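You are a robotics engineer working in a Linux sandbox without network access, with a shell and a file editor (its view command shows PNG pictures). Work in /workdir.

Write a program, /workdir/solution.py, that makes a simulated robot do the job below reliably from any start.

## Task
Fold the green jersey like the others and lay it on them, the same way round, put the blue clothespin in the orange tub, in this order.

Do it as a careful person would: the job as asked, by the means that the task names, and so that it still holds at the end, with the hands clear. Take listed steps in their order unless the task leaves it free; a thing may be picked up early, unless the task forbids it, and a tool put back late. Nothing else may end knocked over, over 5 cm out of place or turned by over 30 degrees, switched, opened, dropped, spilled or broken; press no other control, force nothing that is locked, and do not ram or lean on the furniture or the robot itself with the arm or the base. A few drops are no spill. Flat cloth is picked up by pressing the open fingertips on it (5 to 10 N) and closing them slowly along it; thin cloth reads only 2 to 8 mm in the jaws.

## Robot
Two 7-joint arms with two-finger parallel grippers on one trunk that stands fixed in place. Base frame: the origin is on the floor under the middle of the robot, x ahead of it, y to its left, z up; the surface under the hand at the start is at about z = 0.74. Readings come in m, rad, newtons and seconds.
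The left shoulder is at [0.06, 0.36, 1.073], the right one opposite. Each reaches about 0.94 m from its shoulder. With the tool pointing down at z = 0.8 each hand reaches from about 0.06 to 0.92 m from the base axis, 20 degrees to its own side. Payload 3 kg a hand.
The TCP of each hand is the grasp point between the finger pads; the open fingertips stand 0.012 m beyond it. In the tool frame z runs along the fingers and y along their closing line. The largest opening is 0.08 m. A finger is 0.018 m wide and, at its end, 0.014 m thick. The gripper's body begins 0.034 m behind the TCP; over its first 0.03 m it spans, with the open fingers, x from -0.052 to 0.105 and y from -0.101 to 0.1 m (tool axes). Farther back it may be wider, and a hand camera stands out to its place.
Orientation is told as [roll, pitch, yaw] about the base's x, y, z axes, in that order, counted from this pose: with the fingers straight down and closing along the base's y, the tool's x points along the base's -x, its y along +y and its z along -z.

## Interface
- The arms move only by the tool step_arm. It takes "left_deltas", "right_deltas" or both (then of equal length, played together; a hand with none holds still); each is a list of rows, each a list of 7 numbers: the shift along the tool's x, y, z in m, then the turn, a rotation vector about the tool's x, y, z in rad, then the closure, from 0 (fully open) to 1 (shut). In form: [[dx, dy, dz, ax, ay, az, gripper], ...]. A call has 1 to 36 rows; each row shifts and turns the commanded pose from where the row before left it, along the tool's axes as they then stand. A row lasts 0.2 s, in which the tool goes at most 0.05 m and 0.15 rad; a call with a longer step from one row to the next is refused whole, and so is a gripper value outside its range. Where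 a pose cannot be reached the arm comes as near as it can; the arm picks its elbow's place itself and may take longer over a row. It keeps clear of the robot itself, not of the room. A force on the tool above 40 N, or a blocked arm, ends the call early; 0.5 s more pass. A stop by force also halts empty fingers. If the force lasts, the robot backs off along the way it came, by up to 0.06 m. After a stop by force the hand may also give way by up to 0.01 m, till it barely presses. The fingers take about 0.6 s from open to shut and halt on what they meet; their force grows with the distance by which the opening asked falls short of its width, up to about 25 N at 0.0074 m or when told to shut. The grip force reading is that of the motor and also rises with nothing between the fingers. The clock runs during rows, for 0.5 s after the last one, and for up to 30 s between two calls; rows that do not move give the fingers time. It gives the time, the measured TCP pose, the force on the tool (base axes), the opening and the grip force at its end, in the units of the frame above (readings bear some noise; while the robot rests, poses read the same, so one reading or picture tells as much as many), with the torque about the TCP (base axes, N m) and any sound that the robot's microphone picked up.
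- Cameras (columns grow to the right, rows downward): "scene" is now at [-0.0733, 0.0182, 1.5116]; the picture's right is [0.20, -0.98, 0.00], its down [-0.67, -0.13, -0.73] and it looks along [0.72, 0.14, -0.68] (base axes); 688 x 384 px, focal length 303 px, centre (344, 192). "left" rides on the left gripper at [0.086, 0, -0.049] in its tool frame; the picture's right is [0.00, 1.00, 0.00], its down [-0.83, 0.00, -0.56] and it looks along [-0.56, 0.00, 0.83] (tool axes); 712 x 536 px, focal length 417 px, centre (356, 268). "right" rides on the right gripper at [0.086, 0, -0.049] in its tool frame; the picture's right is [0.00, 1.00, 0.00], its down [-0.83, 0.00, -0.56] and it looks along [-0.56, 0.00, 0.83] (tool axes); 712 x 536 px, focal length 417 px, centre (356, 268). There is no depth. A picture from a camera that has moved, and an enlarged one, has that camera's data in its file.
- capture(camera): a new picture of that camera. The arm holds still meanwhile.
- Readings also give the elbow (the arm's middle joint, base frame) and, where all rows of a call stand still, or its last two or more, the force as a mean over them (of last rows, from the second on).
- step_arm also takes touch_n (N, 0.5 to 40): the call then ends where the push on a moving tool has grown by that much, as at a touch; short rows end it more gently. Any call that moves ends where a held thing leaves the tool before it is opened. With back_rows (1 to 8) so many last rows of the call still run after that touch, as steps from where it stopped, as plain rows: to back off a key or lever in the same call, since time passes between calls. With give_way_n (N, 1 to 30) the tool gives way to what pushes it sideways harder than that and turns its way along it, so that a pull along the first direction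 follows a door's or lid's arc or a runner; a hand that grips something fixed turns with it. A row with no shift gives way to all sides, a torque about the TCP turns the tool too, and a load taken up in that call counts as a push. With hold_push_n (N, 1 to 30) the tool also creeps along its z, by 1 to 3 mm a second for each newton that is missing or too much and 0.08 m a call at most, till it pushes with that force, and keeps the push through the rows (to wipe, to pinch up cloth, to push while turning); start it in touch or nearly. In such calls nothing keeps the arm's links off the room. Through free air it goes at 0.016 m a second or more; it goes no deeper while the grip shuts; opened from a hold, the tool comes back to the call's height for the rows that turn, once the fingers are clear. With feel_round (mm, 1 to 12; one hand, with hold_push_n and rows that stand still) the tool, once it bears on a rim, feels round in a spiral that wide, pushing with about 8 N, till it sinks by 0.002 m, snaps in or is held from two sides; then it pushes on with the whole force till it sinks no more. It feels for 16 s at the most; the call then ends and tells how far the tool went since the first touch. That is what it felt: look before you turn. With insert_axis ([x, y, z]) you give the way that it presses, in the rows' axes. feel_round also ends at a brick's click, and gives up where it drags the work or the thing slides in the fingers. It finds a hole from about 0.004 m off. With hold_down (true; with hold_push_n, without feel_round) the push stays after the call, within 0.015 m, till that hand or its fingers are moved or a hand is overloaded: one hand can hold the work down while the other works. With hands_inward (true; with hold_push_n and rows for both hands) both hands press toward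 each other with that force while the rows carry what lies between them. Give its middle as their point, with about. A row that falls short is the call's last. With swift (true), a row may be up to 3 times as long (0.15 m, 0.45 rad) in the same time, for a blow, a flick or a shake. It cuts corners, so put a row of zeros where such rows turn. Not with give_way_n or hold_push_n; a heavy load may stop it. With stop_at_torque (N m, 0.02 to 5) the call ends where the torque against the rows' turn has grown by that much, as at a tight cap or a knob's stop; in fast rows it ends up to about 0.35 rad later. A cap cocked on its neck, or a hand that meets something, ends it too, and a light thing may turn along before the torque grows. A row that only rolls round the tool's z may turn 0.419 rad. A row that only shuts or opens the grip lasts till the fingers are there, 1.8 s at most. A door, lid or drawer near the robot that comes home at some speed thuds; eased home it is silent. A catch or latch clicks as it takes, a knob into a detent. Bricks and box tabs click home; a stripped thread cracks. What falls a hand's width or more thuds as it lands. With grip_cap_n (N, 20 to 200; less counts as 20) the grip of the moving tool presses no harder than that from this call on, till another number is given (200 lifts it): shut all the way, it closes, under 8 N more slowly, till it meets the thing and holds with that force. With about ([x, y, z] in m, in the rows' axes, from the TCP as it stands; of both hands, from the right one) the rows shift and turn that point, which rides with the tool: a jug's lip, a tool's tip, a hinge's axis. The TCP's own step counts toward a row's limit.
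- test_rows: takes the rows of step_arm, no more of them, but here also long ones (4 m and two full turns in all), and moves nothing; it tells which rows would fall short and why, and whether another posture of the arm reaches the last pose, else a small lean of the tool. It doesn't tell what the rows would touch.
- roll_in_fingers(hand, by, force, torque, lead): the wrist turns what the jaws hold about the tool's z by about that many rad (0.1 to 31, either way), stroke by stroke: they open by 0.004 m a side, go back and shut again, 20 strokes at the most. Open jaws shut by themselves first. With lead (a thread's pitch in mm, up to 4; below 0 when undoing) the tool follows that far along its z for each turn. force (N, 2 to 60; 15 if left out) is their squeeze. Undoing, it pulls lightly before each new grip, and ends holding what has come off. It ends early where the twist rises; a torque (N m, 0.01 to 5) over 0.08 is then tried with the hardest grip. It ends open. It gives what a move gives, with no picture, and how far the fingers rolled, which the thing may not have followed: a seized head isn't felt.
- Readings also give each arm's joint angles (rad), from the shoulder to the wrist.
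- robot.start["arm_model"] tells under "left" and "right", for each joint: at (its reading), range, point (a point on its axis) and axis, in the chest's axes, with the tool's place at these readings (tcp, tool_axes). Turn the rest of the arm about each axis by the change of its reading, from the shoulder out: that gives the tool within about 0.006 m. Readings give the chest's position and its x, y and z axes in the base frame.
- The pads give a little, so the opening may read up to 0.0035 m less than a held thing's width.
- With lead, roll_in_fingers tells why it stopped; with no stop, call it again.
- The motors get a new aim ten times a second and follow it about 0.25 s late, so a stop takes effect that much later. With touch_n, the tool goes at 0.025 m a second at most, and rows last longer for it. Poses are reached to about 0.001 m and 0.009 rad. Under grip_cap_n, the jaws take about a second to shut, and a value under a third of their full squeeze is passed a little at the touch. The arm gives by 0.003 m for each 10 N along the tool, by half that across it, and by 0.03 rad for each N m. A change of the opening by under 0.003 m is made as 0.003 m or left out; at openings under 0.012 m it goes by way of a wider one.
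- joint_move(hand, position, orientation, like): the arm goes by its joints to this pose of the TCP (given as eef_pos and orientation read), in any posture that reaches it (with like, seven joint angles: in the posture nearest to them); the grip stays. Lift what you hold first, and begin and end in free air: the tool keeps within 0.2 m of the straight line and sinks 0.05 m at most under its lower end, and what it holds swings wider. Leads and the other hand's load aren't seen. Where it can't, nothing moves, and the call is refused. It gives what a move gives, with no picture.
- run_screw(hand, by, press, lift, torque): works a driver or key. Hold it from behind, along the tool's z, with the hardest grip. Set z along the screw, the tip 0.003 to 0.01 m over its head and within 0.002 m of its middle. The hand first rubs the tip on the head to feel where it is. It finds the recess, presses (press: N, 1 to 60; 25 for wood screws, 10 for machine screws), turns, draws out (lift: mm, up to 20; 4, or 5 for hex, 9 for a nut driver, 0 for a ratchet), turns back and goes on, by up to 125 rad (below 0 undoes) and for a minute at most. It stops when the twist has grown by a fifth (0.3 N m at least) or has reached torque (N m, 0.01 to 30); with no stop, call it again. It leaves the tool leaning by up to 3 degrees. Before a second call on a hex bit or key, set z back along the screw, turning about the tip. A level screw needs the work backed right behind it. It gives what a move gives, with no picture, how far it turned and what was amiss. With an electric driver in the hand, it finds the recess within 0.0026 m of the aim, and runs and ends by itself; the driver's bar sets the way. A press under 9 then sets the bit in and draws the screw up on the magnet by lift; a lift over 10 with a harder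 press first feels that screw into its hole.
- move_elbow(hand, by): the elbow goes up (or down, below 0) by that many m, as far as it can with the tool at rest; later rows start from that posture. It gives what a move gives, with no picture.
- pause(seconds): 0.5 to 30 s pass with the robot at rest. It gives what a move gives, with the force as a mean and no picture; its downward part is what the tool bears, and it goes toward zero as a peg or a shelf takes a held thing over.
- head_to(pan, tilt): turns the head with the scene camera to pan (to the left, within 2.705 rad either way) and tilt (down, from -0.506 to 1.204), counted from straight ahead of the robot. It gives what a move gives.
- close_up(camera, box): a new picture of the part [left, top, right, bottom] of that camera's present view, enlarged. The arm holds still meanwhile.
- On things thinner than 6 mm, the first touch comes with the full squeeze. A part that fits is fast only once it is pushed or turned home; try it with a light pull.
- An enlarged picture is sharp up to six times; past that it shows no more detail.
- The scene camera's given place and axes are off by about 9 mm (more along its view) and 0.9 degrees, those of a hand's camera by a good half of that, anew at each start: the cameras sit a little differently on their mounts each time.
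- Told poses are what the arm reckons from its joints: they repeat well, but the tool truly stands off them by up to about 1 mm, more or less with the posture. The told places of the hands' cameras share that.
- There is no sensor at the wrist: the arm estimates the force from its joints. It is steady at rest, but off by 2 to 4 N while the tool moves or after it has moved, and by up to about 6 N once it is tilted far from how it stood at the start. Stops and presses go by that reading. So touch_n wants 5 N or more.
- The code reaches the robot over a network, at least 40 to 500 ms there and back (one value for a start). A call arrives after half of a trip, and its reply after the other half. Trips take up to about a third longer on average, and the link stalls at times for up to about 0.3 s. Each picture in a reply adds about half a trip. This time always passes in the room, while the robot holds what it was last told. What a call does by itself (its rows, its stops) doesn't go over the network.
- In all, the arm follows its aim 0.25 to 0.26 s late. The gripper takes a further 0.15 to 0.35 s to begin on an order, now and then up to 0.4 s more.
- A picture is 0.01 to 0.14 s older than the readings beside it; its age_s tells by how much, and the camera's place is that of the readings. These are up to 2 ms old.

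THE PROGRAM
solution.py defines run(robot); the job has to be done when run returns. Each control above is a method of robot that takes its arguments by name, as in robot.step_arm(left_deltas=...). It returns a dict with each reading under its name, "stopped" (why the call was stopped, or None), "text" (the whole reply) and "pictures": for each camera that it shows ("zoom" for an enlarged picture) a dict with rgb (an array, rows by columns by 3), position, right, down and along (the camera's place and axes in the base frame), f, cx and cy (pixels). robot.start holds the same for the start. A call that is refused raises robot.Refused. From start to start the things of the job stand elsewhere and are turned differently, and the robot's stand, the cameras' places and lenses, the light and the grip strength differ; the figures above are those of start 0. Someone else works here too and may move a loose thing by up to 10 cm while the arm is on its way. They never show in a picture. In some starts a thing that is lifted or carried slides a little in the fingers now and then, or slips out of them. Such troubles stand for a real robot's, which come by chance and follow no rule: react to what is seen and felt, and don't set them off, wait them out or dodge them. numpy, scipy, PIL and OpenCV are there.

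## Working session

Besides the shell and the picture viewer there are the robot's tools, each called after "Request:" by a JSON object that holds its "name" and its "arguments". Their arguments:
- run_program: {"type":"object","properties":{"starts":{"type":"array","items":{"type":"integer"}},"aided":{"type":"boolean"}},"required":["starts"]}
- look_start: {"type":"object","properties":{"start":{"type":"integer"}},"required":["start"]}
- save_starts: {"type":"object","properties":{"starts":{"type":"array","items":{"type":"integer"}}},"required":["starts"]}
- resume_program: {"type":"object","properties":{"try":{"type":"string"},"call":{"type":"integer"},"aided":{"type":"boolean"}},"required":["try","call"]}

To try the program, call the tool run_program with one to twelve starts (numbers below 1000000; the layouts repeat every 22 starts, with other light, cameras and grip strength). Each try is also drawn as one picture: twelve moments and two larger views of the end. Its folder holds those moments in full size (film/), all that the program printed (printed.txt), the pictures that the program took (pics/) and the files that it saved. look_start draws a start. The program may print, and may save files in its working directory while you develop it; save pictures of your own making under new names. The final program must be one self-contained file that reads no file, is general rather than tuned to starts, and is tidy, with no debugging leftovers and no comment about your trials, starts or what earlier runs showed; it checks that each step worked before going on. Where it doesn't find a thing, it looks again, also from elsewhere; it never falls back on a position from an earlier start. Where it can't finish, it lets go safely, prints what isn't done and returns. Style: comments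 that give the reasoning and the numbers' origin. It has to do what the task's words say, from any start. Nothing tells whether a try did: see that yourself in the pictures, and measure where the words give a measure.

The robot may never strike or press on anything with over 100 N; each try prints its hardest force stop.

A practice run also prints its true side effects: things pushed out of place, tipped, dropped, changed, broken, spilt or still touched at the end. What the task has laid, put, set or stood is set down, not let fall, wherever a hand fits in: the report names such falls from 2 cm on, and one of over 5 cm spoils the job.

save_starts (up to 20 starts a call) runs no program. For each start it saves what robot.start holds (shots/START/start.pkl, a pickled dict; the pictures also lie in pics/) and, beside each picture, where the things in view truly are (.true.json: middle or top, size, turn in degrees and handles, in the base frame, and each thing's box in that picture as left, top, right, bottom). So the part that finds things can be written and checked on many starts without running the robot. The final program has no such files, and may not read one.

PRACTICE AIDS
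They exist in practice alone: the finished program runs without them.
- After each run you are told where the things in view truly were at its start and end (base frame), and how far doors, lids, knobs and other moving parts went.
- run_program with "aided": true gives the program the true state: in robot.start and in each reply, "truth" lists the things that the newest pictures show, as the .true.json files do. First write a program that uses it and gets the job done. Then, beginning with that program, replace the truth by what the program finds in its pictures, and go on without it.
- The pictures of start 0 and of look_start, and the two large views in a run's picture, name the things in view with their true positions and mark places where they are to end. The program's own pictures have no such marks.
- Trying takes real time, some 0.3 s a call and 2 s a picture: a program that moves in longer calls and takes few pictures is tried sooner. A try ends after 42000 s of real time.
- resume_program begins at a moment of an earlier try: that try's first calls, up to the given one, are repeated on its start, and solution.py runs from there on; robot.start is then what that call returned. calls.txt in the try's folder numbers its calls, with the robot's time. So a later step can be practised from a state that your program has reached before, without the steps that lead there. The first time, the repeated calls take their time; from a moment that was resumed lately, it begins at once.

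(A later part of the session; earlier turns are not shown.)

```bash
cd /workdir; cat src/b_job.py
```

```text
# ---------------------------------------------------------------------------- the job

# The small things: colour, size, top, and how they are gripped (height of the TCP, opening,
# least reading when held). The tub is taken by a long wall, above the pin that lies in it.
Kind = namedtuple('Kind', 'name colour size top grip_z opening least')
TUB = Kind('the orange tub', 'orange', TUB_SIZE, TUB_TOP, TUB_TOP - 0.002, 0.036, 0.0015)
PIN = Kind('the blue clothespin', 'blue', PIN_SIZE, PIN_TOP, TABLE + 0.016, 0.045, 0.008)

FLAT_LENGTH = COLLAR[1]
ACROSS = {'left': -90, 'right': 90}     # jaws close along x, with the cameras on the outside
HANG = np.array([0.66, 0.04, 1.48])     # the jersey, 0.56 m from tip to tip, hangs clear of all


class Job:
    def __init__(self, robot):
        self.robot, self.arms = robot, Arms(robot)
        self.pan = robot.start['head pan, tilt'][0]
        self.scene_error = np.zeros(2)  # of the scene camera, in parts of its focal length
        self.seen = {}                  # kind: where it was seen last
        self.tub_home = None            # set while the tub stands aside
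        self.heap = self.pile = None

    # ------------------------------------------------------------------------ finding things

    def scene(self, box):
        picture = self.arms.picture('scene', box)
        picture['cx'] += picture['f'] * self.scene_error[0]
        picture['cy'] += picture['f'] * self.scene_error[1]
        return picture

    def overview(self, pan):
        self.robot.head_to(pan=float(pan), tilt=0.62)
        return self.scene([114, 62, 574, 322])

    def views(self):
        """Pictures of the whole table: from the head first, then from either hand."""
        self.arms.rest()
        for turn in (0, 0.4, -0.4):
            yield self.overview(self.pan + turn)
        for hand in HANDS:
            for y in (0.6, 0.2):
                yield self.arms.look(hand, np.array([0.7, y * SIDE[hand]]), ACROSS[hand])
            self.arms.rest([hand])

    def search(self, find, name, first=None):
        """What find makes of the first picture, or else of any other; and that picture."""
        for source in ([first] if first else [], self.views()):
            for picture in source:
                found = find(picture)
                if found is not None:
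                    return found, picture
        raise Setback(f'{name} was not found')

    def finder(self, kind, near, within):
        return lambda picture: find_thing(picture, kind.colour, kind.size, kind.top, near, within,
                                          self.pile)

    def locate_heap(self):
        def find(picture):
            found = outlines(footprint(picture, 'green', TABLE + 0.005, TABLE + 0.025))
            return found[0] if found and area(found[0]) > 0.01 else None
        self.heap = rectangle(self.search(find, 'the green jersey')[0])

    def locate_pile(self):
        """Looks at the pile from close by."""
        for _ in range(3):
            picture = self.arms.look('right', self.pile.origin, 90)
            pile = find_pile(picture)
            if pile is None:
                self.pile = self.search(find_pile, 'the pile')[0]
                continue
            moved, self.pile = distance(pile.origin, self.pile.origin), pile
            if moved < 0.04:
                return
        raise Setback('the pile was not seen clearly')

    def survey(self):
        self.locate_heap()
        self.pan = np.arctan2(self.heap.origin[1], self.heap.origin[0] + 0.07)
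        view = self.overview(self.pan)
        rough, seen_in = self.search(find_pile, 'the pile', view)
        self.pile = rough
        self.locate_pile()
        # The hand camera is the truer one, so the pile serves to set the scene camera right.
        error = (pixel(seen_in, [*rough.origin, PILE_TOP])
                 - pixel(seen_in, [*self.pile.origin, PILE_TOP])) / seen_in['f']
        if seen_in is view and np.linalg.norm(error) < 0.045:
            self.scene_error = error
            view['cx'] += view['f'] * error[0]
            view['cy'] += view['f'] * error[1]
        x, y = self.heap.origin[0], self.pile.origin[1]
        self.front = self.search(lambda picture: table_edge(picture, (x - 0.08, y + 0.15), 0, -1),
                                 "the table's front edge",
                                 self.arms.look('right', np.array([x - 0.15, y]), 90))[0]
        self.ends = [self.search(lambda picture: table_edge(
            picture, self.heap.origin + [0.1, 0.2 * way], 1, way), "the table's end", view)[0]
                     for way in (-1, 1)]
        for kind in (TUB, PIN):
            self.seen[kind] = self.search(self.finder(kind, self.heap.origin, 0.7), kind.name,
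                                          view)[0]
        # The hands reach equally well with the hem at y = -0.24. It moves right, as far as the
        # left hand allows, to leave the tub room on the table; and it keeps clear of the pile.
        self.hem = max(np.clip(self.ends[1] - 0.66, -0.34, -0.24),
                       self.pile.corners()[:, 1].max() + 0.025)
        self.arms.rest(['right'])

    # ------------------------------------------------------------------------ tub and pin

    @staticmethod
    def grip_on(kind, thing, hand):
        """Where and in which posture this hand grips the thing; None where it is too far."""
        spot = thing.origin
        if kind is TUB:
            walls = thing.world([[side * (TUB_SIZE[1] - TUB_WALL) / 2, 0] for side in (-1, 1)])
            spot = walls[np.argmin(distance(walls, SHOULDER[hand][:2]))]
        at = np.r_[spot, kind.grip_z]
        pose = reaching(hand, at, wrap(thing.yaw, bearing(hand, at), 180))
        if np.hypot(*pose[1:]) > 10:
            pose = gripping(hand, at, thing.yaw, 45) if kind is PIN else None
        return None if pose is None else (at, pose)

    def hand_for(self, thing):
        return min(HANDS, key=lambda hand: distance(thing.origin, SHOULDER[hand][:2]))

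    def inspect(self, kind, hand):
        """Looks at the thing from just above, till it lies where it was thought to lie."""
        for _ in range(4):
            guess = self.seen[kind]
            yaw = wrap(guess.yaw, bearing(hand, guess.origin), 180)
            picture = self.arms.look(hand, guess.origin, yaw, 0.2 if kind is TUB else 0.16)
            thing = self.finder(kind, guess.origin, 0.15)(picture)
            self.seen[kind] = thing or self.search(self.finder(kind, guess.origin, 0.4),
                                                   kind.name)[0]
            if thing and distance(thing.origin, guess.origin) < 0.02:
                return picture
        raise Setback(f'{kind.name} was not seen clearly')

    def take(self, kind, hand):
        """Grips the thing gently; gives the place of the grip."""
        for _ in range(3):
            self.inspect(kind, hand)
            grip = self.grip_on(kind, self.seen[kind], hand)
            if grip is None:
                raise Setback(f'{kind.name} is out of reach')
            at, pose = grip
            self.arms.move({hand: [To(at + [0, 0, 0.04], pose, kind.opening)]}, grip_cap_n=20)
            if not self.arms.move({hand: [To(at, rows=4)]}, touch_n=10):
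                self.arms.move({hand: [To(gap=0)]})
                if self.arms.gap(hand) > kind.least:
                    return at
            self.arms.release([hand], kind.opening)
        raise Setback(f'{kind.name} could not be gripped')

    def carry(self, kind, hand, goal):
        """Takes the thing and sets it down with its middle at the goal. It is carried just clear
        of the table, or of what lies in the way, so that a slip does no harm."""
        for _ in range(3):
            at = self.take(kind, hand)
            thing = self.seen[kind]
            way = polyline([thing.origin, goal])
            others = [(self.heap, HEAP_TOP), (self.pile, PILE_TOP + 0.03)]
            others += [(seen, other.top) for other, seen in self.seen.items() if other is not kind]
            lift = 0.006 + max([0] + [top - TABLE + 0.01 for other, top in others if other and
                                      other.clearance(way).min() < kind.size[0] / 2 + 0.025])
            end = at + [*(goal - thing.origin), 0]
            try:
                self.arms.move({hand: [To(at + [0, 0, lift], rows=2),
                                       To(end + [0, 0, lift], rows=2 + len(way) // 8),
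                                       To(end + [0, 0, 0.006]), To(end, rows=2)]})
            except Setback:
                self.seen[kind] = Frame(thing.origin + (self.arms.at(hand) - at)[:2], thing.yaw,
                                        thing.size)
                self.let_go()
                continue
            self.arms.release([hand], kind.opening)
            self.seen[kind] = Frame(goal, thing.yaw, thing.size)
            self.inspect(kind, hand)
            if distance(self.seen[kind].origin, goal) < 0.02:
                return
        raise Setback(f'{kind.name} could not be moved')

    def parking(self, kind):
        """A hand and a near place for a thing that is off the folding ground and off the way to
        the pile; None if it lies clear already."""
        thing = self.seen[kind]
        reach = np.ptp(thing.corners(), axis=0) / 2
        way = cKDTree(polyline([(self.front + 0.2, self.hem), self.pile.origin]))

        def room(spots):
            beside = np.maximum(self.hem - 0.1 - spots[:, 1], spots[:, 1] - self.hem - FLAT_LENGTH - 0.04)
            return np.min([beside, way.query(spots)[0] - 0.18, self.heap.clearance(spots) - 0.1],
                          axis=0) - reach[1]

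        if room(thing.origin[None])[0] > 0.03:
            return None
        spots = np.mgrid[self.front + reach[0] + 0.025:0.86:0.02,
                         self.ends[0] + 0.045:self.ends[1] - 0.045:0.005].reshape(2, -1).T
        free = room(spots) > 0
        for other, seen in self.seen.items():
            if other is not kind:       # with room for the open fingers beside either
                free &= seen.clearance(spots) > kind.size[0] / 2 + 0.04
        cost = distance(spots, thing.origin) - 3 * np.minimum(room(spots), 0.06)
        if kind is TUB:                 # at the front, to leave the pin a place behind it
            cost += 2 * spots[:, 0]
        for spot in spots[free][np.argsort(cost[free])]:
            for hand in sorted(HANDS, key=lambda hand: distance(spot, SHOULDER[hand][:2])):
                grip = distance(spot, SHOULDER[hand][:2]) < 0.78 and self.grip_on(kind, thing, hand)
                if grip and in_reach(hand, grip[0] + [*(spot - thing.origin), 0], grip[1]):
                    return hand, spot
        raise Setback(f'there is no room to put {kind.name} aside')

    def clear_table(self):
        """The jersey needs more room than there is between the pile and the tub."""
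        for kind in (TUB, PIN):
            plan = self.parking(kind)
            if plan:
                self.inspect(kind, plan[0])
                plan = self.parking(kind)
            if plan:
                if kind is TUB:
                    self.tub_home = plan[0], self.seen[TUB].origin
                self.carry(kind, *plan)
        self.arms.rest()
        for hand in HANDS:      # cloth wants the full grip again
            self.arms.move({hand: [To(self.arms.at(hand) + [0, 0, 0.005])]}, grip_cap_n=200)

    def return_tub(self):
        if self.tub_home:
            self.carry(TUB, *self.tub_home)
            self.tub_home = None

    def pin_into_tub(self):
        hand = self.hand_for(Frame((self.seen[TUB].origin + self.seen[PIN].origin) / 2, 0))
        for _ in range(3):
            # The pin goes lengthwise into the half of the tub that the other pin leaves free.
            picture = self.inspect(TUB, hand)
            tub = self.seen[TUB]
            if self.pin_is_in(picture):
                return
            yellow = tub.local(places(footprint(picture, 'yellow', PIN_TOP)))
            yellow = yellow[np.all(abs(yellow) < np.array(TUB_SIZE[::-1]) / 2 - TUB_WALL, axis=1)]
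            spot = tub.world([-0.011 * np.sign(yellow[:, 0].mean()) if len(yellow) else 0, 0])
            at = self.take(PIN, hand)
            pose = posture(wrap(tub.yaw, bearing(hand, spot), 180))
            over, floor = TUB_TOP + 0.035, PIN.grip_z + 0.004
            try:
                self.arms.move({hand: [To([*at[:2], over], rows=2), To([*spot, over], pose, rows=6),
                                       To([*spot, TUB_TOP + 0.022], rows=2)]})
                self.arms.move({hand: [To([*spot, floor], rows=8)]}, touch_n=5)
                if self.arms.at(hand)[2] > floor + 0.016:
                    raise Setback('the pin came down on the rim')
                self.arms.release([hand], self.arms.gap(hand) + 0.008)
            except Setback:
                if self.arms.holds(hand):
                    self.arms.move({hand: [To([*spot, over]), To([*at[:2], over]), To(at, rows=4)]})
                self.let_go()
        if not self.pin_is_in(self.inspect(TUB, hand)):
            raise Setback('the clothespin did not go into the tub')

    def pin_is_in(self, picture):
        blue = self.seen[TUB].local(places(footprint(picture, 'blue', PIN_TOP)))
        inside = np.all(abs(blue) < np.array(TUB_SIZE[::-1]) / 2 - TUB_WALL / 2, axis=1)
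        return inside.sum() * CELL ** 2 > 0.3 * np.prod(PIN_SIZE)

    def let_go(self):
        """Lowers what a hand still holds till it touches, opens, and lifts the hands."""
        for hand in HANDS:
            if self.arms.holds(hand):
                x, y, z = self.arms.at(hand)
                x = max(x, self.front + 0.08)
                self.arms.move({hand: [To([x, y, z + 0.01]), To([x, y, min(z + 0.01, 0.88)],
                                       reaching(hand, [x, y, TABLE], self.arms.pose(hand)[0]))]})
                self.arms.move({hand: [To([x, y, TABLE + 0.016])]}, touch_n=6)
        self.arms.release(HANDS, 0.045)

    # ------------------------------------------------------------------------ unfolding

    def cloth(self, pictures, z=TABLE + 0.005):
        """The jersey's outline and print. Of two pictures, each serves for its own end."""
        mask = footprint(pictures[0], 'green', z)
        if len(pictures) == 2:
            middle = (pictures[0]['position'][1] + pictures[1]['position'][1]) / 2
            column = int((MAP_CORNER[1] - middle) / CELL)
            mask[:, column:] = footprint(pictures[1], 'green', z)[:, column:]
        found = outlines(mask)
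        if not found or area(found[0]) < 0.01:
            raise Setback('the jersey is not where it should be')
        return found[0], lettering(mask, found[0])

    def from_above(self, x, y, apart=0.24, z=TABLE + 0.005):
        ways = {}
        for hand in HANDS:
            at = [x, y + apart * SIDE[hand], 1.05]
            ways[hand] = [To(at, reaching(hand, at, ACROSS[hand]), OPEN)]
< truncated lines 297-404 >
...                       To([0.69, middle + 0.24, 1.05], posture(-90), OPEN)]})
        outline = self.cloth([self.arms.picture('left')])[0]
        guesses = []
        for yaw in (20, 45, 70):
            turn = Frame((0, 0), yaw)
            cuff = outline[np.argmax(outline @ turn.world((0.9, 0.44)))]
            guesses.append(Frame(cuff - turn.world(CUFF_TOP), yaw))
        shape = polyline([CUFF_LOW, CUFF_TOP, SEAM, COLLAR, NECK, mirrored(COLLAR)])
        jersey, share = match(shape, outline, guesses, self.front)
        corner = self.arms.at('right')[:2]
        require(share > 0.75 and distance(jersey.world(HEM_CORNER), corner) < 0.15,
                'the shoulder was not found')
        shoulder = outline[np.argmin(distance(outline, jersey.world(SHOULDER_HOLD)))]
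        spot = shoulder - 0.018 * heading(jersey.yaw)
        pose = gripping('left', [*spot, TABLE + 0.011], jersey.yaw, 90)
        if pose is None:
            raise Setback('the shoulder is out of reach')
        pose[0] = wrap(pose[0], -130, 180)      # with the camera away from the other hand
        self.arms.pinch({'left': (spot, pose)}, 0.04)
        # The hand turns along with the jersey, so that the cloth is not twisted in its hold.
        self.hold_up({'left': np.clip(pose[0] + 90 - jersey.yaw, -125, -90), 'right': 90}, spot)

    def hold_up(self, yaws, spot):
        ys = {'left': self.hem + 0.40, 'right': self.hem + 0.015}
        ways = self.sweep(ys, yaws, [(self.front - 0.04, 1.2, 6), (self.front - 0.04, 1.2, 2)])
        ways['left'][0] = ways['left'][0]._replace(at=np.add(ways['left'][0].at, [0, -0.04, 0]))
        over = [0.62, ys['left'] - 0.085, 1.0]
        self.arms.move({
            'left': [To([*spot, 0.83], rows=2), To(over, reaching('left', over, yaws['left']))]
                    + ways['left'],
            'right': [To(), To([0.58, ys['right'] - 0.01, 1.0], posture(90))] + ways['right']})
        self.lay_away(ys, yaws, max(0.845, self.front + 0.31))

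    def flat_jersey(self):
        """The frame of the jersey (origin in the middle of the hem) lying flat, print up."""
        for _ in range(3):
            outline, white = self.from_above(0.69, self.hem + 0.235)
            shape = polyline([SEAM, COLLAR, NECK] + [mirrored(p) for p in
                             (COLLAR, SEAM, CUFF_TOP, CUFF_LOW, ARMPIT, HEM_CORNER)]
                             + [HEM_CORNER, ARMPIT])
            guess = Frame((outline[:, 0].max() - 0.18, outline[:, 1].min()), 90)
            jersey, share = match(shape, outline, [guess], self.front)
            if share < 0.6:
                break
            uv = jersey.local(outline)
            if share > 0.8 and len(white) > 500:
                return jersey, uv
            # Print down, or not smooth: turn it over by its near side.
            u = max(-0.155, self.front + 0.036 - jersey.origin[0])
            self.turn_over(jersey, uv, u, max(0.845, self.front + 0.31))
        raise Setback('the jersey did not come to lie flat')

    # ------------------------------------------------------------------------ folding

    def turn_over(self, jersey, uv, u, far):
        """Pinches both ends of a lengthwise line, lifts, and lays the jersey down turned over. The
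        strip on the near side of that line hangs down behind and ends folded on top."""
        low, high = crossings(uv, 0, u)
        spots = {'left': jersey.world((u, high - 0.022)), 'right': jersey.world((u, low + 0.021))}
        self.arms.pinch({hand: (spots[hand], posture(ACROSS[hand] + jersey.yaw - 90))
                         for hand in HANDS})
        ys = {'right': self.hem + 0.02, 'left': self.hem + 0.02 + distance(*spots.values())}
        ways = self.sweep(ys, ACROSS, [(self.front - 0.01, 1.0, 5), (self.front - 0.04, 1.16, 4)])
        self.arms.move({hand: [To([*(spots[hand] - [0.02, 0]), 0.83], rows=3)] + ways[hand]
                        for hand in HANDS})
        self.lay_away(ys, ACROSS, far)

    def fold_far_side(self):
        jersey, uv = self.flat_jersey()
        self.turn_over(jersey, uv, -self.width / 2, max(0.86, self.front + 0.32))

    def fold_near_side(self):
        outline = self.from_above(0.69, self.hem + 0.235)[0]
        shape = polyline([COLLAR, NECK] + [mirrored(p) for p in
                         (COLLAR, SEAM, CUFF_TOP, CUFF_LOW, ARMPIT, HEM_CORNER)] + [(0.09, 0)])
        guess = Frame((outline[:, 0].max() - self.width / 2, outline[:, 1].min()), 90)
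        jersey, share = match(shape, outline, [guess], self.front)
        slope, offset = edge_line(jersey.local(outline), 1, 0.05, 0.41)
        require(share > 0.7 and abs(slope) < 0.08 and abs(offset + 0.46 * slope - self.width / 2) < 0.02,
                'the first side fold is crooked')
        # From here on u counts from the crease.
        crease = Frame(jersey.world((offset, 0)), jersey.yaw - np.degrees(slope))
        uv = crease.local(outline)
        corner = uv[np.argmin(uv.sum(axis=1))]
        u = max(uv[:, 0].min() + 0.022, self.front + 0.028 - crease.world((0, 0.33))[0])
        sleeve = np.array([u, np.mean(crossings(uv[uv[:, 1] > 0.2], 0, u))])
        holds = {'left': sleeve, 'right': corner + [0.014, 0.018]}
        self.arms.pinch({hand: (crease.world(holds[hand]), posture(ACROSS[hand] + crease.yaw - 90))
                         for hand in HANDS})
        # The jersey is drawn toward the robot first, so that both hands can reach its far side;
        # and to the right, if the pile allows it and the right hand would not reach the collar.
        x = self.front + 0.02 + self.width
        beside = polyline(self.pile.corners()[[0, 1, 2, 3, 0]])
        free = np.max(beside[beside[:, 0] < x + 0.03, 1], initial=-1) + 0.025
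        drawn = Frame((x, min(crease.origin[1], max(free, -0.15))), 90)
        ways = {}
        for hand, (u, v) in holds.items():
            radius = -self.width - u
            way = [To([*crease.world((u - 0.01, v)), 0.77], rows=2),
                   To([*drawn.world((u, v)), 0.772], posture(ACROSS[hand]), rows=6)]
            for turn in np.radians([40, 75, 105, 135]):
                # Cloth in the jaws and in the bend shortens the flap by about 0.025 m.
                place = drawn.world((-self.width - (radius - 0.025 * turn / np.pi) * np.cos(turn), v))
                way.append(To([*place, 0.757 + max(0.025, 0.75 * radius * np.sin(turn))], rows=2))
            short, z = (0.022, 0.772) if hand == 'left' else (0.028, 0.765)
            ways[hand] = way + [To([*drawn.world((radius - self.width - short, v)), z], rows=2)]
        self.arms.move(ways)
        self.arms.release(HANDS)

    def strip(self):
        """The frame of the jersey folded lengthwise (origin in the middle of the hem), and its
        outline in that frame."""
        outline = self.from_above(self.front + 0.13, self.hem + 0.235, z=TABLE + 0.008)[0]
        rough = Frame((outline[:, 0].mean(), outline[:, 1].min()), 90)
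        near, far = (np.array(edge_line(rough.local(outline), side, 0.05, 0.42)) for side in (-1, 1))
        slope, offset = (near + far) / 2
        strip = Frame(rough.world((offset, 0)), 90 - np.degrees(slope))
        uv = strip.local(outline)
        strip.origin = strip.world((0, np.median([crossings(uv, 0, u)[0] for u in
                                                  np.linspace(-0.07, 0.07, 9)])))
        uv = strip.local(outline)
        widths = np.polyval(far - near, [0.0, 0.45])
        require(abs(widths - self.width).max() < 0.028 and abs(uv[:, 1].max() - FLAT_LENGTH) < 0.03,
                'the second side fold is crooked')
        return strip, uv

    def take_shoulders(self, strip, uv):
        """Pinches both corners of the collar end. The hands are close together here: the right
        one comes in low from the robot's side, under the left arm."""
        near, far = crossings(uv, 1, 0.41)
        holds = {hand: np.array([u, crossings(uv, 0, u)[1] - 0.017])
                 for hand, u in (('left', far - 0.017), ('right', near + 0.017))}
        spots = {hand: strip.world(holds[hand]) for hand in HANDS}
        toward = strip.yaw - 90
        poses = {'left': posture(toward - 180), 'right': posture(toward + 180, 35, toward)}
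        for turn in range(0, 50, 5):
            if not in_reach('right', [*spots['right'], TABLE + 0.012], poses['right']):
                poses['right'] = posture(toward + 180 + turn, 35, toward + turn)
        self.arms.move({'left': [To([*spots['left'], 0.95], poses['left'], 0.04)],
                        'right': [To([spots['right'][0] - 0.06, -0.15, 0.95], poses['right'], 0.04)]})
        self.arms.move({'left': [To([*spots['left'], 0.81])]})
        self.arms.pinch({hand: (spots[hand], poses[hand]) for hand in HANDS}, thick=0.001)
        return holds, poses

    def fold_in_half(self):
        strip, uv = self.strip()
        holds, poses = self.take_shoulders(strip, uv)
        held, length = np.mean([v for _, v in holds.values()]), uv[:, 1].max()

        def through(path):
            ways = {hand: [] for hand in HANDS}
            for v, z, rows in path:
                for hand, (u, own) in holds.items():
                    at = [*strip.world((u, v + own - held)), z]
                    pose = posture(strip.yaw + 90, 35, strip.yaw - 90)
                    if hand == 'left':
                        pose = reaching(hand, at, poses[hand][0])
                    elif v > held - 0.05:
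                        pose = poses[hand]
                    ways[hand].append(To(at, pose, rows=rows))
            self.arms.move(ways)

        # Lifting the collar end by 0.2 m draws the hem 0.1 m after it. It is drawn on till the
        # left hand can reach it, at y = -0.11.
        pull = max(0.0, -0.11 - strip.origin[1] - 0.10)
        hem = 0.10 + pull
        through([(held - 0.005, 0.80, 3), (held, 0.95, 6), (held + pull, 0.95, 1 + int(pull / 0.025)),
                 (hem + length / 2, 0.935, 5), (hem + 0.15, 0.905, 4)])
        hem = self.hem_under_hands(strip, hem)
        end = hem + length - held + 0.012
        through([(end + 0.05, 0.85, 4), (end + 0.012, 0.80, 3), (end, 0.775, 3)])
        self.arms.release(HANDS)
        x, y = strip.world((0, hem + length / 4))
        self.arms.move({'right': [To([self.arms.at('right')[0] - 0.03, y - 0.3, 0.98])],
                        'left': [To([self.arms.at('left')[0] + 0.01, y, 0.93])]})
        return self.bundle(x, y, strip.yaw - 180)

    def hem_under_hands(self, strip, expected):
        mask = footprint(self.arms.picture('right'), 'green', TABLE + 0.006)
        uv = strip.local(places(mask))
        uv = uv[(abs(uv[:, 0]) < 0.07) & (abs(uv[:, 1] - expected) < 0.07)]
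        if len(uv) < 200:
            return expected
        return np.median([crossings(uv, 0, u)[0] for u in np.linspace(-0.06, 0.03, 9)])

    def bundle(self, x, y, yaw):
        """The rectangle of the folded jersey on the table, with v toward its collar."""
        outline = self.from_above(x, y, 0.2, TABLE + 0.012)[0]
        bundle = squared(outline, yaw)
        require(abs(bundle.size - self.pile.size).max() < 0.04,
                'the jersey is not folded to the size of the others')
        return bundle

    # ------------------------------------------------------------------------ onto the pile

    def slide_onto_pile(self, bundle, rise=0.085, advance=0.0):
        """Draws the bundle by its right side, first round on the table and then up onto the pile.

        Drawn at one point, it turns about a pivot beyond its middle and then trails straight
        behind the hand. The point is chosen so that it trails the same way round as the pile.
        """
        self.locate_pile()
        pile, hold = self.pile, np.array([bundle.size[0] / 2 - 0.016, 0.0])
        for _ in range(4):
            # A plate's centre of percussion: its squared radius of gyration over the arm.
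            pivot = -hold * np.sum(bundle.size ** 2) / 12 / np.sum(hold ** 2)
            way = pile.local(pile.origin + pile.world(pivot) - bundle.world(pivot))
            hold[1] = np.clip(hold[0] * way[1] / way[0], -0.08, 0.08)
        turn = wrap(pile.yaw - bundle.yaw)
        spot = bundle.world(hold)
        end = np.r_[pile.world(hold - [0.008, 0]), PILE_TOP + 0.017]
        last = gripping('right', end, pile.yaw, 40, upright=6)
        if last is None:
            raise Setback('the pile is out of reach')
        first = within_turn('right', spot, wrap(bundle.yaw, last[0] - turn, 180))
        self.arms.move({'right': [To([*spot, 0.93], posture(first), 0.045)]})
        self.arms.pinch({'right': (spot, posture(first))}, 0.045, 0.004, 0.002)

        arm, start = distance(hold, pivot), angle(spot - bundle.world(pivot))
        centre, path = bundle.world(pivot), []
        steps = int(abs(turn) / 8) + 1
        for part in np.linspace(0, 1, steps + 1)[1:]:
            centre = centre + advance / steps * heading(start + part * turn)
            path.append((centre + arm * heading(start + part * turn), part))
        path += [(xy, 1.0) for xy in polyline([path[-1][0], end[:2]], 0.025)[1:]]
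        ways = []
        for xy, part in path:
            # High enough for the drooping corners while they cross the pile's side, low after.
            inside = pile.local(xy)[0] + pile.size[0] / 2
            z = np.interp(inside, [-0.11, -0.02, 0.06, 0.16, 0.19],
                          [TABLE + 0.024, TABLE + rise, TABLE + rise, end[2] + 0.008, end[2]])
            near = np.clip(1 - distance(xy, end[:2]) / 0.3, 0, 1) ** 0.3
            pose = np.r_[within_turn('right', xy, first + part * (last[0] - first)), near * last[1:]]
            ways.append(To([*xy, z], pose))
        self.draw([To([*spot, TABLE + 0.022], rows=2)] + ways + [To(end, last)], steps)
        self.arms.move({'right': [To(gap=0.04), To(end + [0, 0, 0.07], rows=3)]})

    def draw(self, ways, steps):
        self.arms.move({'right': ways})

    def check_on_pile(self):
        picture = self.arms.look('right', self.pile.origin, 90)
        laid = squared(self.cloth([picture], PILE_TOP + 0.012)[0], self.pile.yaw)
        return laid

    def fold_and_lay(self):
        self.width = self.pile.size[0] + 0.004
        self.spread()
        self.fold_far_side()
        self.fold_near_side()
        self.slide_onto_pile(self.fold_in_half())
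        self.check_on_pile()
        self.heap = None


def run(robot):
    job = Job(robot)
    steps = [('find the things', job.survey), ('make room', job.clear_table),
             ('fold the jersey and lay it on the pile', job.fold_and_lay),
             ('put the tub back', job.return_tub), ('put the clothespin in the tub', job.pin_into_tub)]
    for number, (name, step) in enumerate(steps):
        try:
            step()
        except (Setback, robot.Refused) as trouble:
            print(f'Not done: {"; ".join(name for name, _ in steps[number:])} ({trouble}).')
            job.let_go()
            break
    job.arms.rest()
```

```bash
cd /workdir; sed -n 292,410p src/b_job.py; cat src/c_dev.py src/e_var.py src/d_air.py make.sh
```

```text
    def from_above(self, x, y, apart=0.24, z=TABLE + 0.005):
        ways = {}
        for hand in HANDS:
            at = [x, y + apart * SIDE[hand], 1.05]
            ways[hand] = [To(at, reaching(hand, at, ACROSS[hand]), OPEN)]
        self.arms.move(ways)
        return self.cloth([self.arms.picture(hand) for hand in HANDS], z)

    def take_tip(self):
        """The left hand pinches the jersey's leftmost tip. Where that is too far for it, the
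        right hand draws the tip nearer first."""
        tip = self.heap.origin + [0, np.ptp(self.heap.corners()[:, 1]) / 2]
        for _ in range(6):
            hand = 'left' if distance(tip, SHOULDER['left'][:2]) < 0.84 else 'right'
            yaw = -70 if hand == 'left' else -90
            outline = self.cloth([self.arms.look(hand, tip - [0, 0.02], yaw, 0.24)])[0]
            outline = outline[outline[:, 0] > self.front + 0.03]
            guess, tip = tip, outline[outline[:, 1] > outline[:, 1].max() - 0.003].mean(axis=0)
            if distance(tip, guess) > 0.04:
                continue
            inward = angle(outline[distance(outline, tip) < 0.05].mean(axis=0) - tip)
            spot = tip + 0.017 * heading(inward)
            pose = gripping(hand, [*spot, TABLE + 0.011], inward, 75)
            self.arms.pinch({hand: (spot, pose)}, 0.045, 0.001)
            if hand == 'left':
                return spot
            tip = np.array([min(spot[0], 0.7), spot[1] + 0.2])
            self.arms.move({hand: [To([*spot, 0.78]), To([*tip, 0.79], rows=6), To([*tip, 0.76])]})
            self.arms.release([hand])
            self.arms.rest([hand])
        raise Setback('no tip of the jersey could be taken')

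    def lowest_corner(self):
        """The lowest point of the hanging jersey. The right hand's camera tells its height and
        its x; the scene camera, square to that view, tells its y."""
        side = self.arms.picture('right')
        column, row = pixel(self.arms.picture('scene'), [*HANG[:2], 1.0])
        behind = self.scene([int(column) - 70, int(row) - 40, int(column) + 70, int(row) + 70])

        def lowest(picture, axis, level):
            mask = cv2.morphologyEx(np.uint8(coloured(picture, 'green')), cv2.MORPH_OPEN,
                                    np.ones((3, 3)))
            points = sight(picture, np.argwhere(mask)[:, ::-1], axis, level)
            points = points[distance(points[:, :2], HANG[:2]) < 0.15]
            if len(points) < 300:
                raise Setback('the jersey does not hang from the hand')
            z = np.sort(points[:, 2])[10]
            return np.r_[points[points[:, 2] < z + 0.02, :2].mean(axis=0), z]

        y = lowest(behind, 0, lowest(side, 1, HANG[1])[0])[1]
        return lowest(side, 1, y)

    def take_diagonal(self):
        """Hangs the jersey by a tip and takes the corner that hangs lowest with the right hand.
        Gives the length of cloth between the hands."""
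        spot = self.take_tip()
        self.robot.head_to(pan=0.0, tilt=0.6)
        level = posture(90, 75)
        self.arms.move({
            'left': [To([*spot, 0.85]), To([0.66, (spot[1] + HANG[1]) / 2, 1.1], posture(-40, 10)),
                     To(HANG, posture(-40, 50))],
            'right': [To(), To([0.58, -0.40, 1.14], posture(35, 15, 90)),
                      To([0.66, -0.26, 1.04], level, 0.065)]})
        along = tool_axes(level)[:, 2]
        for _ in range(3):
            for back in (0.10, 0.0):
                # The pads close 0.02 m above the very tip, with the cloth well between them.
                at = self.lowest_corner() + [0, 0, 0.02] + (0.008 - back) * along
                if at[2] < 0.9:
                    raise Setback('the jersey hangs too low')
                self.arms.move({'right': [To(at, rows=3)] + ([] if back else [To(gap=0)])})
            if self.arms.holds('right'):
                return distance(self.arms.at('left'), self.arms.at('right'))
            self.arms.move({'right': [To(gap=0.065), To(at - 0.14 * along, rows=3)]})
        raise Setback('the hanging corner could not be caught')

    def sweep(self, ys, yaws, path):
        """Both hands, each at its own y, follow one path of (x, z, rows)."""
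        ways = {hand: [] for hand in HANDS}
        for x, z, rows in path:
            for hand in HANDS:
                pose = reaching(hand, [x, ys[hand], z], yaws[hand])
                at = [x, ys[hand], max(z, TABLE + 0.012 + body_depth(pose))]
                ways[hand].append(To(at, pose, rows=rows))
        return ways

    def lay_away(self, ys, yaws, far):
        """Lowers the hanging jersey in front of the table and draws it over the front edge, which
        smooths it; the side that faced the robot comes to lie on top."""
        near = self.front - 0.05
        self.arms.move(self.sweep(ys, yaws, [(near, 1.0, 4), (near + 0.09, 0.88, 4),
                                             (far - 0.1, 0.80, 6), (far, 0.768, 4)]))
        self.arms.release(HANDS)

    def spread(self):
        """From any heap to the jersey lying flat, held up by a shoulder and the hem corner below."""
        length = self.take_diagonal()
        if length < 0.46:       # from a cuff to the far hem corner is over 0.5 m
            raise Setback('the jersey was not taken by a tip')
        # Held by a cuff and the far hem corner, the jersey hangs doubled along that diagonal.
        # Laid toward the robot it shows its collar and the other shoulder.
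        middle = np.clip(-0.04, self.hem + 0.235, self.hem + 0.27)
        ys = {hand: middle + SIDE[hand] * (length - 0.025) / 2 for hand in HANDS}
        slack = {hand: ys[hand] - 0.03 * SIDE[hand] for hand in HANDS}
        ways = self.sweep(slack, ACROSS, [(0.72, 1.14, 1)])
        near = 0.46 + 0.4 * (self.front - 0.51)
        rest = self.sweep(ys, ACROSS, [(0.72, 1.14, 2), (near + 0.36, 1.07, 4),
                                       (near + 0.16, 0.86, 7), (near, 0.80, 5)])
        self.arms.move(ways)
        self.arms.move(rest)
        self.arms.move({'left': [To([self.front + 0.01, ys['left'] - 0.015, 0.79], rows=3),
                                 To(gap=0.03), To([self.front + 0.01, ys['left'], 0.86], rows=2),
                                 To([0.69, middle + 0.24, 1.05], posture(-90), OPEN)]})
        outline = self.cloth([self.arms.picture('left')])[0]
        guesses = []
        for yaw in (20, 45, 70):
            turn = Frame((0, 0), yaw)
            cuff = outline[np.argmax(outline @ turn.world((0.9, 0.44)))]
            guesses.append(Frame(cuff - turn.world(CUFF_TOP), yaw))


# ============================================================================ development only
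import os, time, traceback, re
LOG = open('log.txt', 'w')
def log(*a):
    print(*[np.round(x, 3).tolist() if isinstance(x, (np.ndarray, float, np.floating)) else x for x in a], file=LOG, flush=True)
Frame.__repr__ = lambda s: f'F({s.origin[0]:.3f},{s.origin[1]:.3f} {s.yaw:.1f}' + ('' if s.size is None else f' {s.size[0]:.3f}x{s.size[1]:.3f}') + ')'
class Spy:
    def __init__(s, r): s.r, s.start, s.Refused, s.n, s.truth = r, r.start, r.Refused, 0, {}; s.note(r.start)
    def note(s, r):
        for t in r.get('truth') or []: s.truth[t['name']] = t
    def __getattr__(s, name):
        def call(**k):
            t = time.time(); s.n += 1; r = getattr(s.r, name)(**k); s.note(r)
            who = [f.name for f in traceback.extract_stack() if f.name not in ('call', 'move', 'run', '<module>', 'wrapped', 'picture', '<lambda>', '<listcomp>')][-2:]
            msg = f'#{s.n} {"/".join(who)} {name if name != "step_arm" else ""} {k.get("camera", "")} real {time.time() - t:.0f} t {r.get("t")}'
            if name == 'step_arm':
                for h in HANDS:
                    if h + '_deltas' in k: msg += f' | {h[0]} n{len(k[h + "_deltas"])} {r[h + "_eef_pos"]} F{r[h + "_force"]} gap {r[h + "_finger_gap"]}'
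                extra = [l[:230] for l in r['text'].split('\n') if l and not l.startswith(('t:', 'left_', 'right_', 'chest', 'head', 'left joints', 'right joints'))]
                if r['stopped'] or extra: msg += f' !! {r["stopped"]} {extra}'
            log(msg); return r
        return call
def spied(owner, name, show=lambda r: r):
    f = getattr(owner, name) if owner else globals()[name]
    def wrapped(*a, **k):
        r = f(*a, **k); log('  ', name, show(r)); return r
    setattr(owner, name, wrapped) if owner else globals().__setitem__(name, wrapped)
for n in ('find_pile', 'find_thing', 'match', 'squared'): spied(None, n)
spied(None, 'table_edge', lambda r: r and round(r, 3))
spied(Job, 'parking'); spied(Job, 'hem_under_hands', lambda r: round(r, 3))
spied(Job, 'strip', lambda r: (r[0], [np.round(crossings(r[1], 1, v), 3).tolist() for v in (0.03, 0.24, 0.42)], round(r[1][:, 1].max(), 3)))
_low = Job.lowest_corner
def _lowest(self):
    r = _low(self); J = self.robot.truth.get('green soccer jersey')
    log('   lowest', r, 'true', min(J['own_corners'], key=lambda c: c[2]) if J else None); return r
Job.lowest_corner = _lowest
_cloth = Job.cloth; COUNT = [0]
def _save(self, pictures, z=TABLE + 0.005):
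    img = redraw(pictures[0], np.ascontiguousarray(pictures[0]['rgb']), z)
    if len(pictures) == 2:
        c = int((MAP_CORNER[1] - (pictures[0]['position'][1] + pictures[1]['position'][1]) / 2) / CELL)
        img[:, c:] = redraw(pictures[1], np.ascontiguousarray(pictures[1]['rgb']), z)[:, c:]
    who = [f.name for f in traceback.extract_stack() if f.name not in ('_save', 'from_above', 'wrapped')][-1]
    COUNT[0] += 1
    try: r = _cloth(self, pictures, z); y = (r[0][:, 1].min() + r[0][:, 1].max()) / 2
    except Setback: r = None; y = 0
    c = int(np.clip((MAP_CORNER[1] - y) / CELL - 150, 0, 700))
    cv2.imwrite(f'top{COUNT[0]:02d}_{who}.png', img[60:320, c:c + 300, ::-1])
    J = self.robot.truth.get('green soccer jersey')
    if J: log('   J', {k: J[k] for k in ('own_corners', 'neck', 'top_z', 'lies_open')})
    if r is None: raise Setback('the jersey is not where it should be')
    return r
Job.cloth = _save
_init = Setback.__init__
def _said(self, *a): log('SETBACK', *a); Exception.__init__(self, *a)
Setback.__init__ = _said
START = int(re.findall(r'\d+', os.getcwd())[-1])
_run = run
def run(robot):
    spy = Spy(robot)
    try: _run(spy)
    except Exception: log(traceback.format_exc()); raise
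    log('end', {k: (t.get('centre'), t.get('yaw')) for k, t in spy.truth.items() if 'centre' in t})

# ---- variants
def require(ok, msg):
    if not ok: log('SOFT', msg)
if 'log' not in globals(): log = print
#        rotation, rise, advance
VAR = {2: ('one', 0.085, 0.0), 5: ('one', 0.06, 0.08), 7: ('one', 0.12, 0.08), 6: ('one', 0.085, 0.15), 8: ('one', 0.06, 0.15), 14: ('one', 0.085, 0.08),
       0: ('two', 0.085, 0), 4: ('two', 0.06, 0), 11: ('two', 0.12, 0), 17: ('two', 0.085, 0), 20: ('two', 0.06, 0), 21: ('two', 0.10, 0)}.get(START % 22, ('one', 0.085, 0.08))
def snap(self, xy=None):
    xy = self.arms.at('right')[:2] if xy is None else xy
    self.robot.head_to(pan=float(np.arctan2(xy[1], xy[0] + 0.07)), tilt=0.72)
    self.arms.picture('scene', [224, 122, 464, 262])
def turn_flat(self, bundle):
    holds = {'right': bundle.size / 2 - 0.02, 'left': 0.02 - bundle.size / 2}
    yaw = angle(bundle.world(holds['left']) - bundle.world(holds['right']))
    yaws = {'right': yaw, 'left': yaw - 180}
    self.arms.pinch({h: (bundle.world(holds[h]), posture(yaws[h])) for h in HANDS}, 0.05, 0.004, 0.002)
    turn = wrap(self.pile.yaw - bundle.yaw)
    ways = {h: [] for h in HANDS}
    for part in np.linspace(0, 1, 14):
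        now = Frame(bundle.origin + [0.045 * min(1, 2 * part), 0], bundle.yaw + part * turn)
        for h in HANDS:
            at = [*now.world(holds[h]), TABLE + 0.022]
            ways[h].append(To(at, reaching(h, at, yaws[h] + part * turn)))
    self.arms.move(ways)
    self.arms.release(HANDS, 0.04)
    return self.bundle(*now.origin, now.yaw)
def _draw(self, ways, steps):
    inside = [self.pile.local(w.at[:2])[0] + self.pile.size[0] / 2 for w in ways]
    cuts = sorted({0, steps + 1, len(ways)} | {next(i for i in range(steps + 1, len(ways) + 1) if i == len(ways) or inside[i] > d) for d in (0.0, 0.1)})
    for a, b in zip(cuts, cuts[1:]):
        self.arms.move({'right': ways[a:b]}); snap(self, (self.arms.at('right')[:2] + [0, 0.08]))
Job.draw = _draw
_hu = Job.hem_under_hands
def _hem(self, strip, e):
    snap(self); r = _hu(self, strip, e); log('   hem expected', e); return r
Job.hem_under_hands = _hem
def _fold(self):
    self.width = self.pile.size[0] + 0.004
    log('PLAN', VAR, 'hem', self.hem, 'front', self.front, 'ends', np.array(self.ends), 'pile', self.pile)
    try:
        self.spread(); self.fold_far_side(); self.fold_near_side()
        bundle = self.fold_in_half()
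        if VAR[0] == 'two': bundle = turn_flat(self, bundle)
        self.slide_onto_pile(bundle, VAR[1], VAR[2])
        laid = self.check_on_pile(); snap(self, self.pile.origin)
        log('LAID', self.pile.local(laid.origin), wrap(laid.yaw - self.pile.yaw), laid.size, self.pile.size)
    except Setback:
        self.let_go(); self.arms.rest()
    self.heap = None
Job.fold_and_lay = _fold
# dry round: everything but the cloth; the two-hand postures are played in the air
def _air(self):
    self.width = self.pile.size[0] - 0.006
    log('PLAN hem', self.hem, 'front', self.front, 'ends', np.array(self.ends), 'pile', self.pile, 'scene error', self.scene_error)
    pinch = Arms.pinch
    def stop(a, spots, *r): log('   tip', {h: (s[0].round(3), s[1].round()) for h, s in spots.items()}); raise Setback('dry')
    Arms.pinch = stop
    try: self.take_tip()
    except Setback: pass
    self.arms.rest()
Job.fold_and_lay = _air
#!/bin/sh
# make.sh [extra files]: solution.py = core (+ development parts)
cd /workdir/src && cat a_base.py b_job.py "$@" > /workdir/solution.py && python3 -m py_compile /workdir/solution.py && wc -l /workdir/solution.py
```

```bash
cd /workdir; ls runs | tr '\n' ' '; ls runs/009_start49 runs/009_start49/pics; cat runs/009_start49/log.txt | cut -c1-220 | tail -70
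```

```text
003_start0 004_start0 004_start17 004_start19 004_start4 005_start0 005_start1 005_start11 005_start17 005_start19 005_start22 005_start26 005_start33 005_start39 005_start4 005_start41 005_start48 006_start117 006_start139 006_start161 006_start183 006_start205 006_start227 006_start249 006_start29 006_start51 006_start7 006_start73 006_start95 007_start117 007_start139 007_start161 007_start183 007_start205 007_start29 007_start51 007_start7 007_start73 007_start95 008_start0 008_start1 008_start10 008_start11 008_start13 008_start14 008_start2 008_start20 008_start5 008_start8 009_start44 009_start46 009_start48 009_start49 009_start50 009_start51 009_start52 009_start55 009_start58 009_start61 009_start64 009_start65 runs/009_start49:
calls.txt
film
film.png
log.txt
pics
printed.txt
solution.py
top01_take_tip.png
top02_take_tip.png
top03_spread.png
top04_flat_jersey.png
top05_fold_near_side.png
top06_strip.png
top07_bundle.png
top08_check_on_pile.png

runs/009_start49/pics:
000_left.json
000_left.png
000_right.json
000_right.png
000_scene.json
000_scene.png
003_zoom.json
003_zoom.png
006_zoom.json
006_zoom.png
008_right.json
008_right.png
010_right.json
010_right.png
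014_left.json
014_left.png
016_left.json
016_left.png
025_left.json
025_left.png
027_left.json
027_left.png
030_left.json
030_left.png
039_left.json
039_left.png
045_left.json
045_left.png
047_left.json
047_left.png
053_right.json
053_right.png
054_scene.json
054_scene.png
055_zoom.json
055_zoom.png
057_right.json
057_right.png
058_scene.json
058_scene.png
059_zoom.json
059_zoom.png
066_left.json
066_left.png
074_left.json
074_left.png
075_right.json
075_right.png
083_left.json
083_left.png
084_right.json
084_right.png
091_left.json
091_left.png
092_right.json
092_right.png
099_zoom.json
099_zoom.png
100_right.json
100_right.png
106_left.json
106_left.png
107_right.json
107_right.png
110_right.json
110_right.png
116_zoom.json
116_zoom.png
119_zoom.json
119_zoom.png
123_zoom.json
123_zoom.png
126_zoom.json
126_zoom.png
129_right.json
129_right.png
131_zoom.json
131_zoom.png
133_left.json
133_left.png
142_left.json
142_left.png
144_left.json
144_left.png
146_left.json
146_left.png
150_zoom.json
150_zoom.png
152_left.json
152_left.png
155_zoom.json
155_zoom.png
158_left.json
158_left.png
167_left.json
167_left.png
   J {'own_corners': [[0.666, -0.087, 0.756], [0.589, -0.089, 0.751], [0.519, 0.068, 0.752], [0.591, -0.001, 0.762]], 'neck': [0.608, -0.085, 0.748], 'top_z': 0.782, 'lies_open': 0.27}
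   squared F(0.621,0.019 -93.4 0.207x0.236)
#88 locate_pile/look   real 7 t 180.0 | r n9 [0.71, -0.576, 1.05] F[-0.5, 0.7, 0.4] gap 0.0799
#89 locate_pile/look capture right real 2 t None
   squared F(0.710,-0.483 29.9 0.205x0.231)
   find_pile F(0.710,-0.483 29.9 0.205x0.231)
#90 _fold/slide_onto_pile   real 14 t 184.6 | r n20 [0.5375, 0.0673, 0.926] F[1.2, -0.6, 0.5] gap 0.0451
#91 slide_onto_pile/pinch   real 257 t 192.9 | r n10 [0.5392, 0.071, 0.7606] F[0.0, 1.1, 13.7] gap 0.007
#92 slide_onto_pile/_draw   real 140 t 197.1 | r n18 [0.641, -0.2415, 0.7655] F[-1.1, -0.3, 0.4] gap 0.0059
#93 _draw/snap head_to  real 38 t 198.3
#94 _draw/snap close_up scene real 3 t None
#95 slide_onto_pile/_draw   real 54 t 200.1 | r n6 [0.6698, -0.3845, 0.8006] F[0.6, -1.2, -0.2] gap 0.0059
#96 _draw/snap head_to  real 31 t 201.3
#97 _draw/snap close_up scene real 3 t None
#98 slide_onto_pile/_draw   real 37 t 202.7 | r n4 [0.6917, -0.4791, 0.802] F[2.4, 0.0, -0.3] gap 0.0059
#99 _draw/snap head_to  real 29 t 203.8
#100 _draw/snap close_up scene real 4 t None
#101 slide_onto_pile/_draw   real 40 t 205.4 | r n5 [0.7108, -0.5749, 0.7985] F[-0.9, 0.1, 1.2] gap 0.0059
#102 _draw/snap head_to  real 25 t 206.5
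#103 _draw/snap close_up scene real 2 t None
#104 _fold/slide_onto_pile   real 24 t 208.5 | r n4 [0.7107, -0.5749, 0.8676] F[-0.5, -0.9, 0.8] gap 0.04
#105 check_on_pile/look   real 4 t 210.8 | r n8 [0.7099, -0.5768, 1.0503] F[0.3, -0.2, 0.0] gap 0.0799
#106 check_on_pile/look capture right real 2 t None
   J {'own_corners': [[0.758, -0.378, 0.759], [0.788, -0.434, 0.773], [0.721, -0.589, 0.787], [0.732, -0.484, 0.789]], 'neck': [0.791, -0.424, 0.777], 'top_z': 0.811, 'lies_open': 0.25}
   squared F(0.696,-0.494 39.3 0.172x0.211)
#107 _fold/snap head_to  real 2 t 212.0
#108 _fold/snap close_up scene real 1 t None
LAID [0.003, -0.017] 9.41 [0.172, 0.211] [0.205, 0.231]
#109 inspect/look   real 6 t 214.5 | l n6 [0.5787, 0.466, 0.9397] F[-0.1, 0.0, 0.1] gap 0.0799
#110 inspect/look capture left real 1 t None
   find_thing F(0.585,0.408 96.9 0.103x0.127)
#111 carry/take   real 3 t 215.9 | l n3 [0.5384, 0.4022, 0.8173] F[-0.8, 0.0, 0.6] gap 0.0448
#112 carry/take   real 5 t 218.8 | l n4 [0.5384, 0.4032, 0.7788] F[-1.4, 0.0, 0.4] gap 0.0359
#113 carry/take   real 7 t 221.4 | l n1 [0.5386, 0.403, 0.78] F[-3.2, -0.5, 1.4] gap 0.0033
#114 return_tub/carry   real 12 t 224.6 | l n13 [0.5778, 0.2204, 0.7779] F[-0.5, -0.2, 3.3] gap 0.0033
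#115 carry/release   real 7 t 227.2 | l n3 [0.5775, 0.2214, 0.8369] F[-0.5, -1.9, 0.6] gap 0.0363
#116 inspect/look   real 5 t 229.1 | l n3 [0.618, 0.2845, 0.9387] F[-1.2, -1.0, -0.4] gap 0.0799
#117 inspect/look capture left real 1 t None
   find_thing F(0.622,0.224 97.1 0.103x0.127)
#118 inspect/look   real 4 t 230.7 | l n1 [0.6147, 0.2842, 0.9409] F[0.3, -1.2, -0.3] gap 0.0799
#119 inspect/look capture left real 1 t None
   find_thing F(0.622,0.224 97.1 0.104x0.127)
#120 inspect/look   real 14 t 235.6 | l n21 [0.742, 0.3179, 0.8986] F[0.8, -2.3, 0.5] gap 0.0799
#121 inspect/look capture left real 1 t None
   find_thing None
#122 views/rest   real 11 t 239.4 | l n12 [0.5511, 0.4007, 1.1693] F[-0.6, -1.6, -0.3] gap 0.0799 | r n12 [0.5509, -0.4016, 1.1704] F[1.1, 0.5, 0.5] gap 0.0799
#123 views/overview head_to  real 3 t 240.7
#124 overview/scene close_up scene real 1 t None
   find_thing F(0.744,0.376 104.0 0.018x0.070)
#125 inspect/look   real 7 t 244.1 | l n10 [0.7312, 0.4221, 0.9014] F[-2.2, -0.8, -1.5] gap 0.0799
#126 inspect/look capture left real 1 t None
   find_thing None
#127 views/rest   real 9 t 247.7 | l n11 [0.55, 0.3994, 1.169] F[-0.3, -1.1, 1.5] gap 0.0799 | r n11 [0.5503, -0.3998, 1.1707] F[0.9, 0.5, -1.6] gap 0.0799
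#128 views/overview head_to  real 3 t 248.8
#129 overview/scene close_up scene real 1 t None
   find_thing F(0.744,0.376 104.0 0.018x0.070)
#130 inspect/look   real 9 t 252.2 | l n10 [0.731, 0.4233, 0.8999] F[0.0, -0.9, -0.1] gap 0.0799
#131 inspect/look capture left real 2 t None
   find_thing F(0.741,0.364 101.3 0.016x0.055)
#132 pin_into_tub/take   real 4 t 253.6 | l n3 [0.7404, 0.3644, 0.7959] F[-0.4, -1.8, 0.8] gap 0.05
#133 pin_into_tub/take   real 6 t 255.7 | l n4 [0.7414, 0.3644, 0.7563] F[-1.7, -2.2, 0.8] gap 0.0451
#134 pin_into_tub/take   real 8 t 258.4 | l n1 [0.7416, 0.3644, 0.7563] F[-1.9, -2.1, 2.6] gap 0.0155
#135 _run_code/pin_into_tub   real 11 t 261.0 | l n10 [0.6106, 0.2235, 0.8012] F[-0.2, -0.7, 1.2] gap 0.0155
#136 _run_code/pin_into_tub   real 10 t 263.5 | l n8 [0.6116, 0.2225, 0.7599] F[-1.2, 0.6, 1.7] gap 0.0155 !! stopped in row 8 (left hand): the force on the tool changed by as much as was asked; the commanded pose now li
#137 pin_into_tub/release   real 4 t 264.9 | l n3 [0.6118, 0.2227, 0.8195] F[-0.8, 0.0, 0.1] gap 0.0233
#138 inspect/look   real 5 t 266.0 | l n3 [0.6159, 0.2839, 0.9406] F[-0.2, 0.8, 0.0] gap 0.0799
#139 inspect/look capture left real 2 t None
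   find_thing F(0.617,0.222 96.3 0.103x0.126)
#140 _run_code/rest   real 10 t 269.9 | l n12 [0.5496, 0.3993, 1.17] F[-0.7, -0.5, 0.5] gap 0.0799 | r n12 [0.5486, -0.3993, 1.1703] F[1.3, -0.3, 0.5] gap 0.0799
end {'green soccer jersey': ([0.694, -0.483, 0.766], None), 'blue clothespin': ([0.607, 0.235, 0.752], -84.0), 'yellow clothespin': ([0.65, 0.229, 0.752], -87.0), 'orange tub': ([0.62, 0.225, 0.76], -84.0), 'folded red s
```

```bash
cd /workdir; cat tools/mont.py; P=runs/009_start49/pics; python3 tools/mont.py view/s49.png 3 0.8 $P/099_zoom.png $P/116_zoom.png $P/119_zoom.png $P/123_zoom.png $P/126_zoom.png $P/131_zoom.png; python3 -c "
from PIL import Image; print(Image.open('view/s49.png').size)"
```

```text
import sys,cv2,numpy as np
def mont(ims,cols,out,scale=1.0,labels=None):
    L=[]
    for i,im in enumerate(ims):
        if isinstance(im,str):
            lab=im[-28:]; im=cv2.imread(im)
        else: lab=''
        if labels: lab=labels[i]
        if im.ndim==2: im=cv2.cvtColor(im,cv2.COLOR_GRAY2BGR)
        im=cv2.resize(im,None,fx=scale,fy=scale,interpolation=cv2.INTER_AREA)
        cv2.putText(im,str(lab),(3,14),0,0.45,(0,0,0),3);cv2.putText(im,str(lab),(3,14),0,0.45,(0,255,255),1)
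        L.append(im)
    h=max(i.shape[0] for i in L);w=max(i.shape[1] for i in L)
    rows=(len(L)+cols-1)//cols
    M=np.zeros((rows*h,cols*w,3),np.uint8)
    for i,im in enumerate(L):
        M[i//cols*h:i//cols*h+im.shape[0],i%cols*w:i%cols*w+im.shape[1]]=im
    cv2.imwrite(out,M)
if __name__=='__main__':
    mont(sys.argv[4:],int(sys.argv[2]),sys.argv[1],float(sys.argv[3]))
(1650, 614)
```

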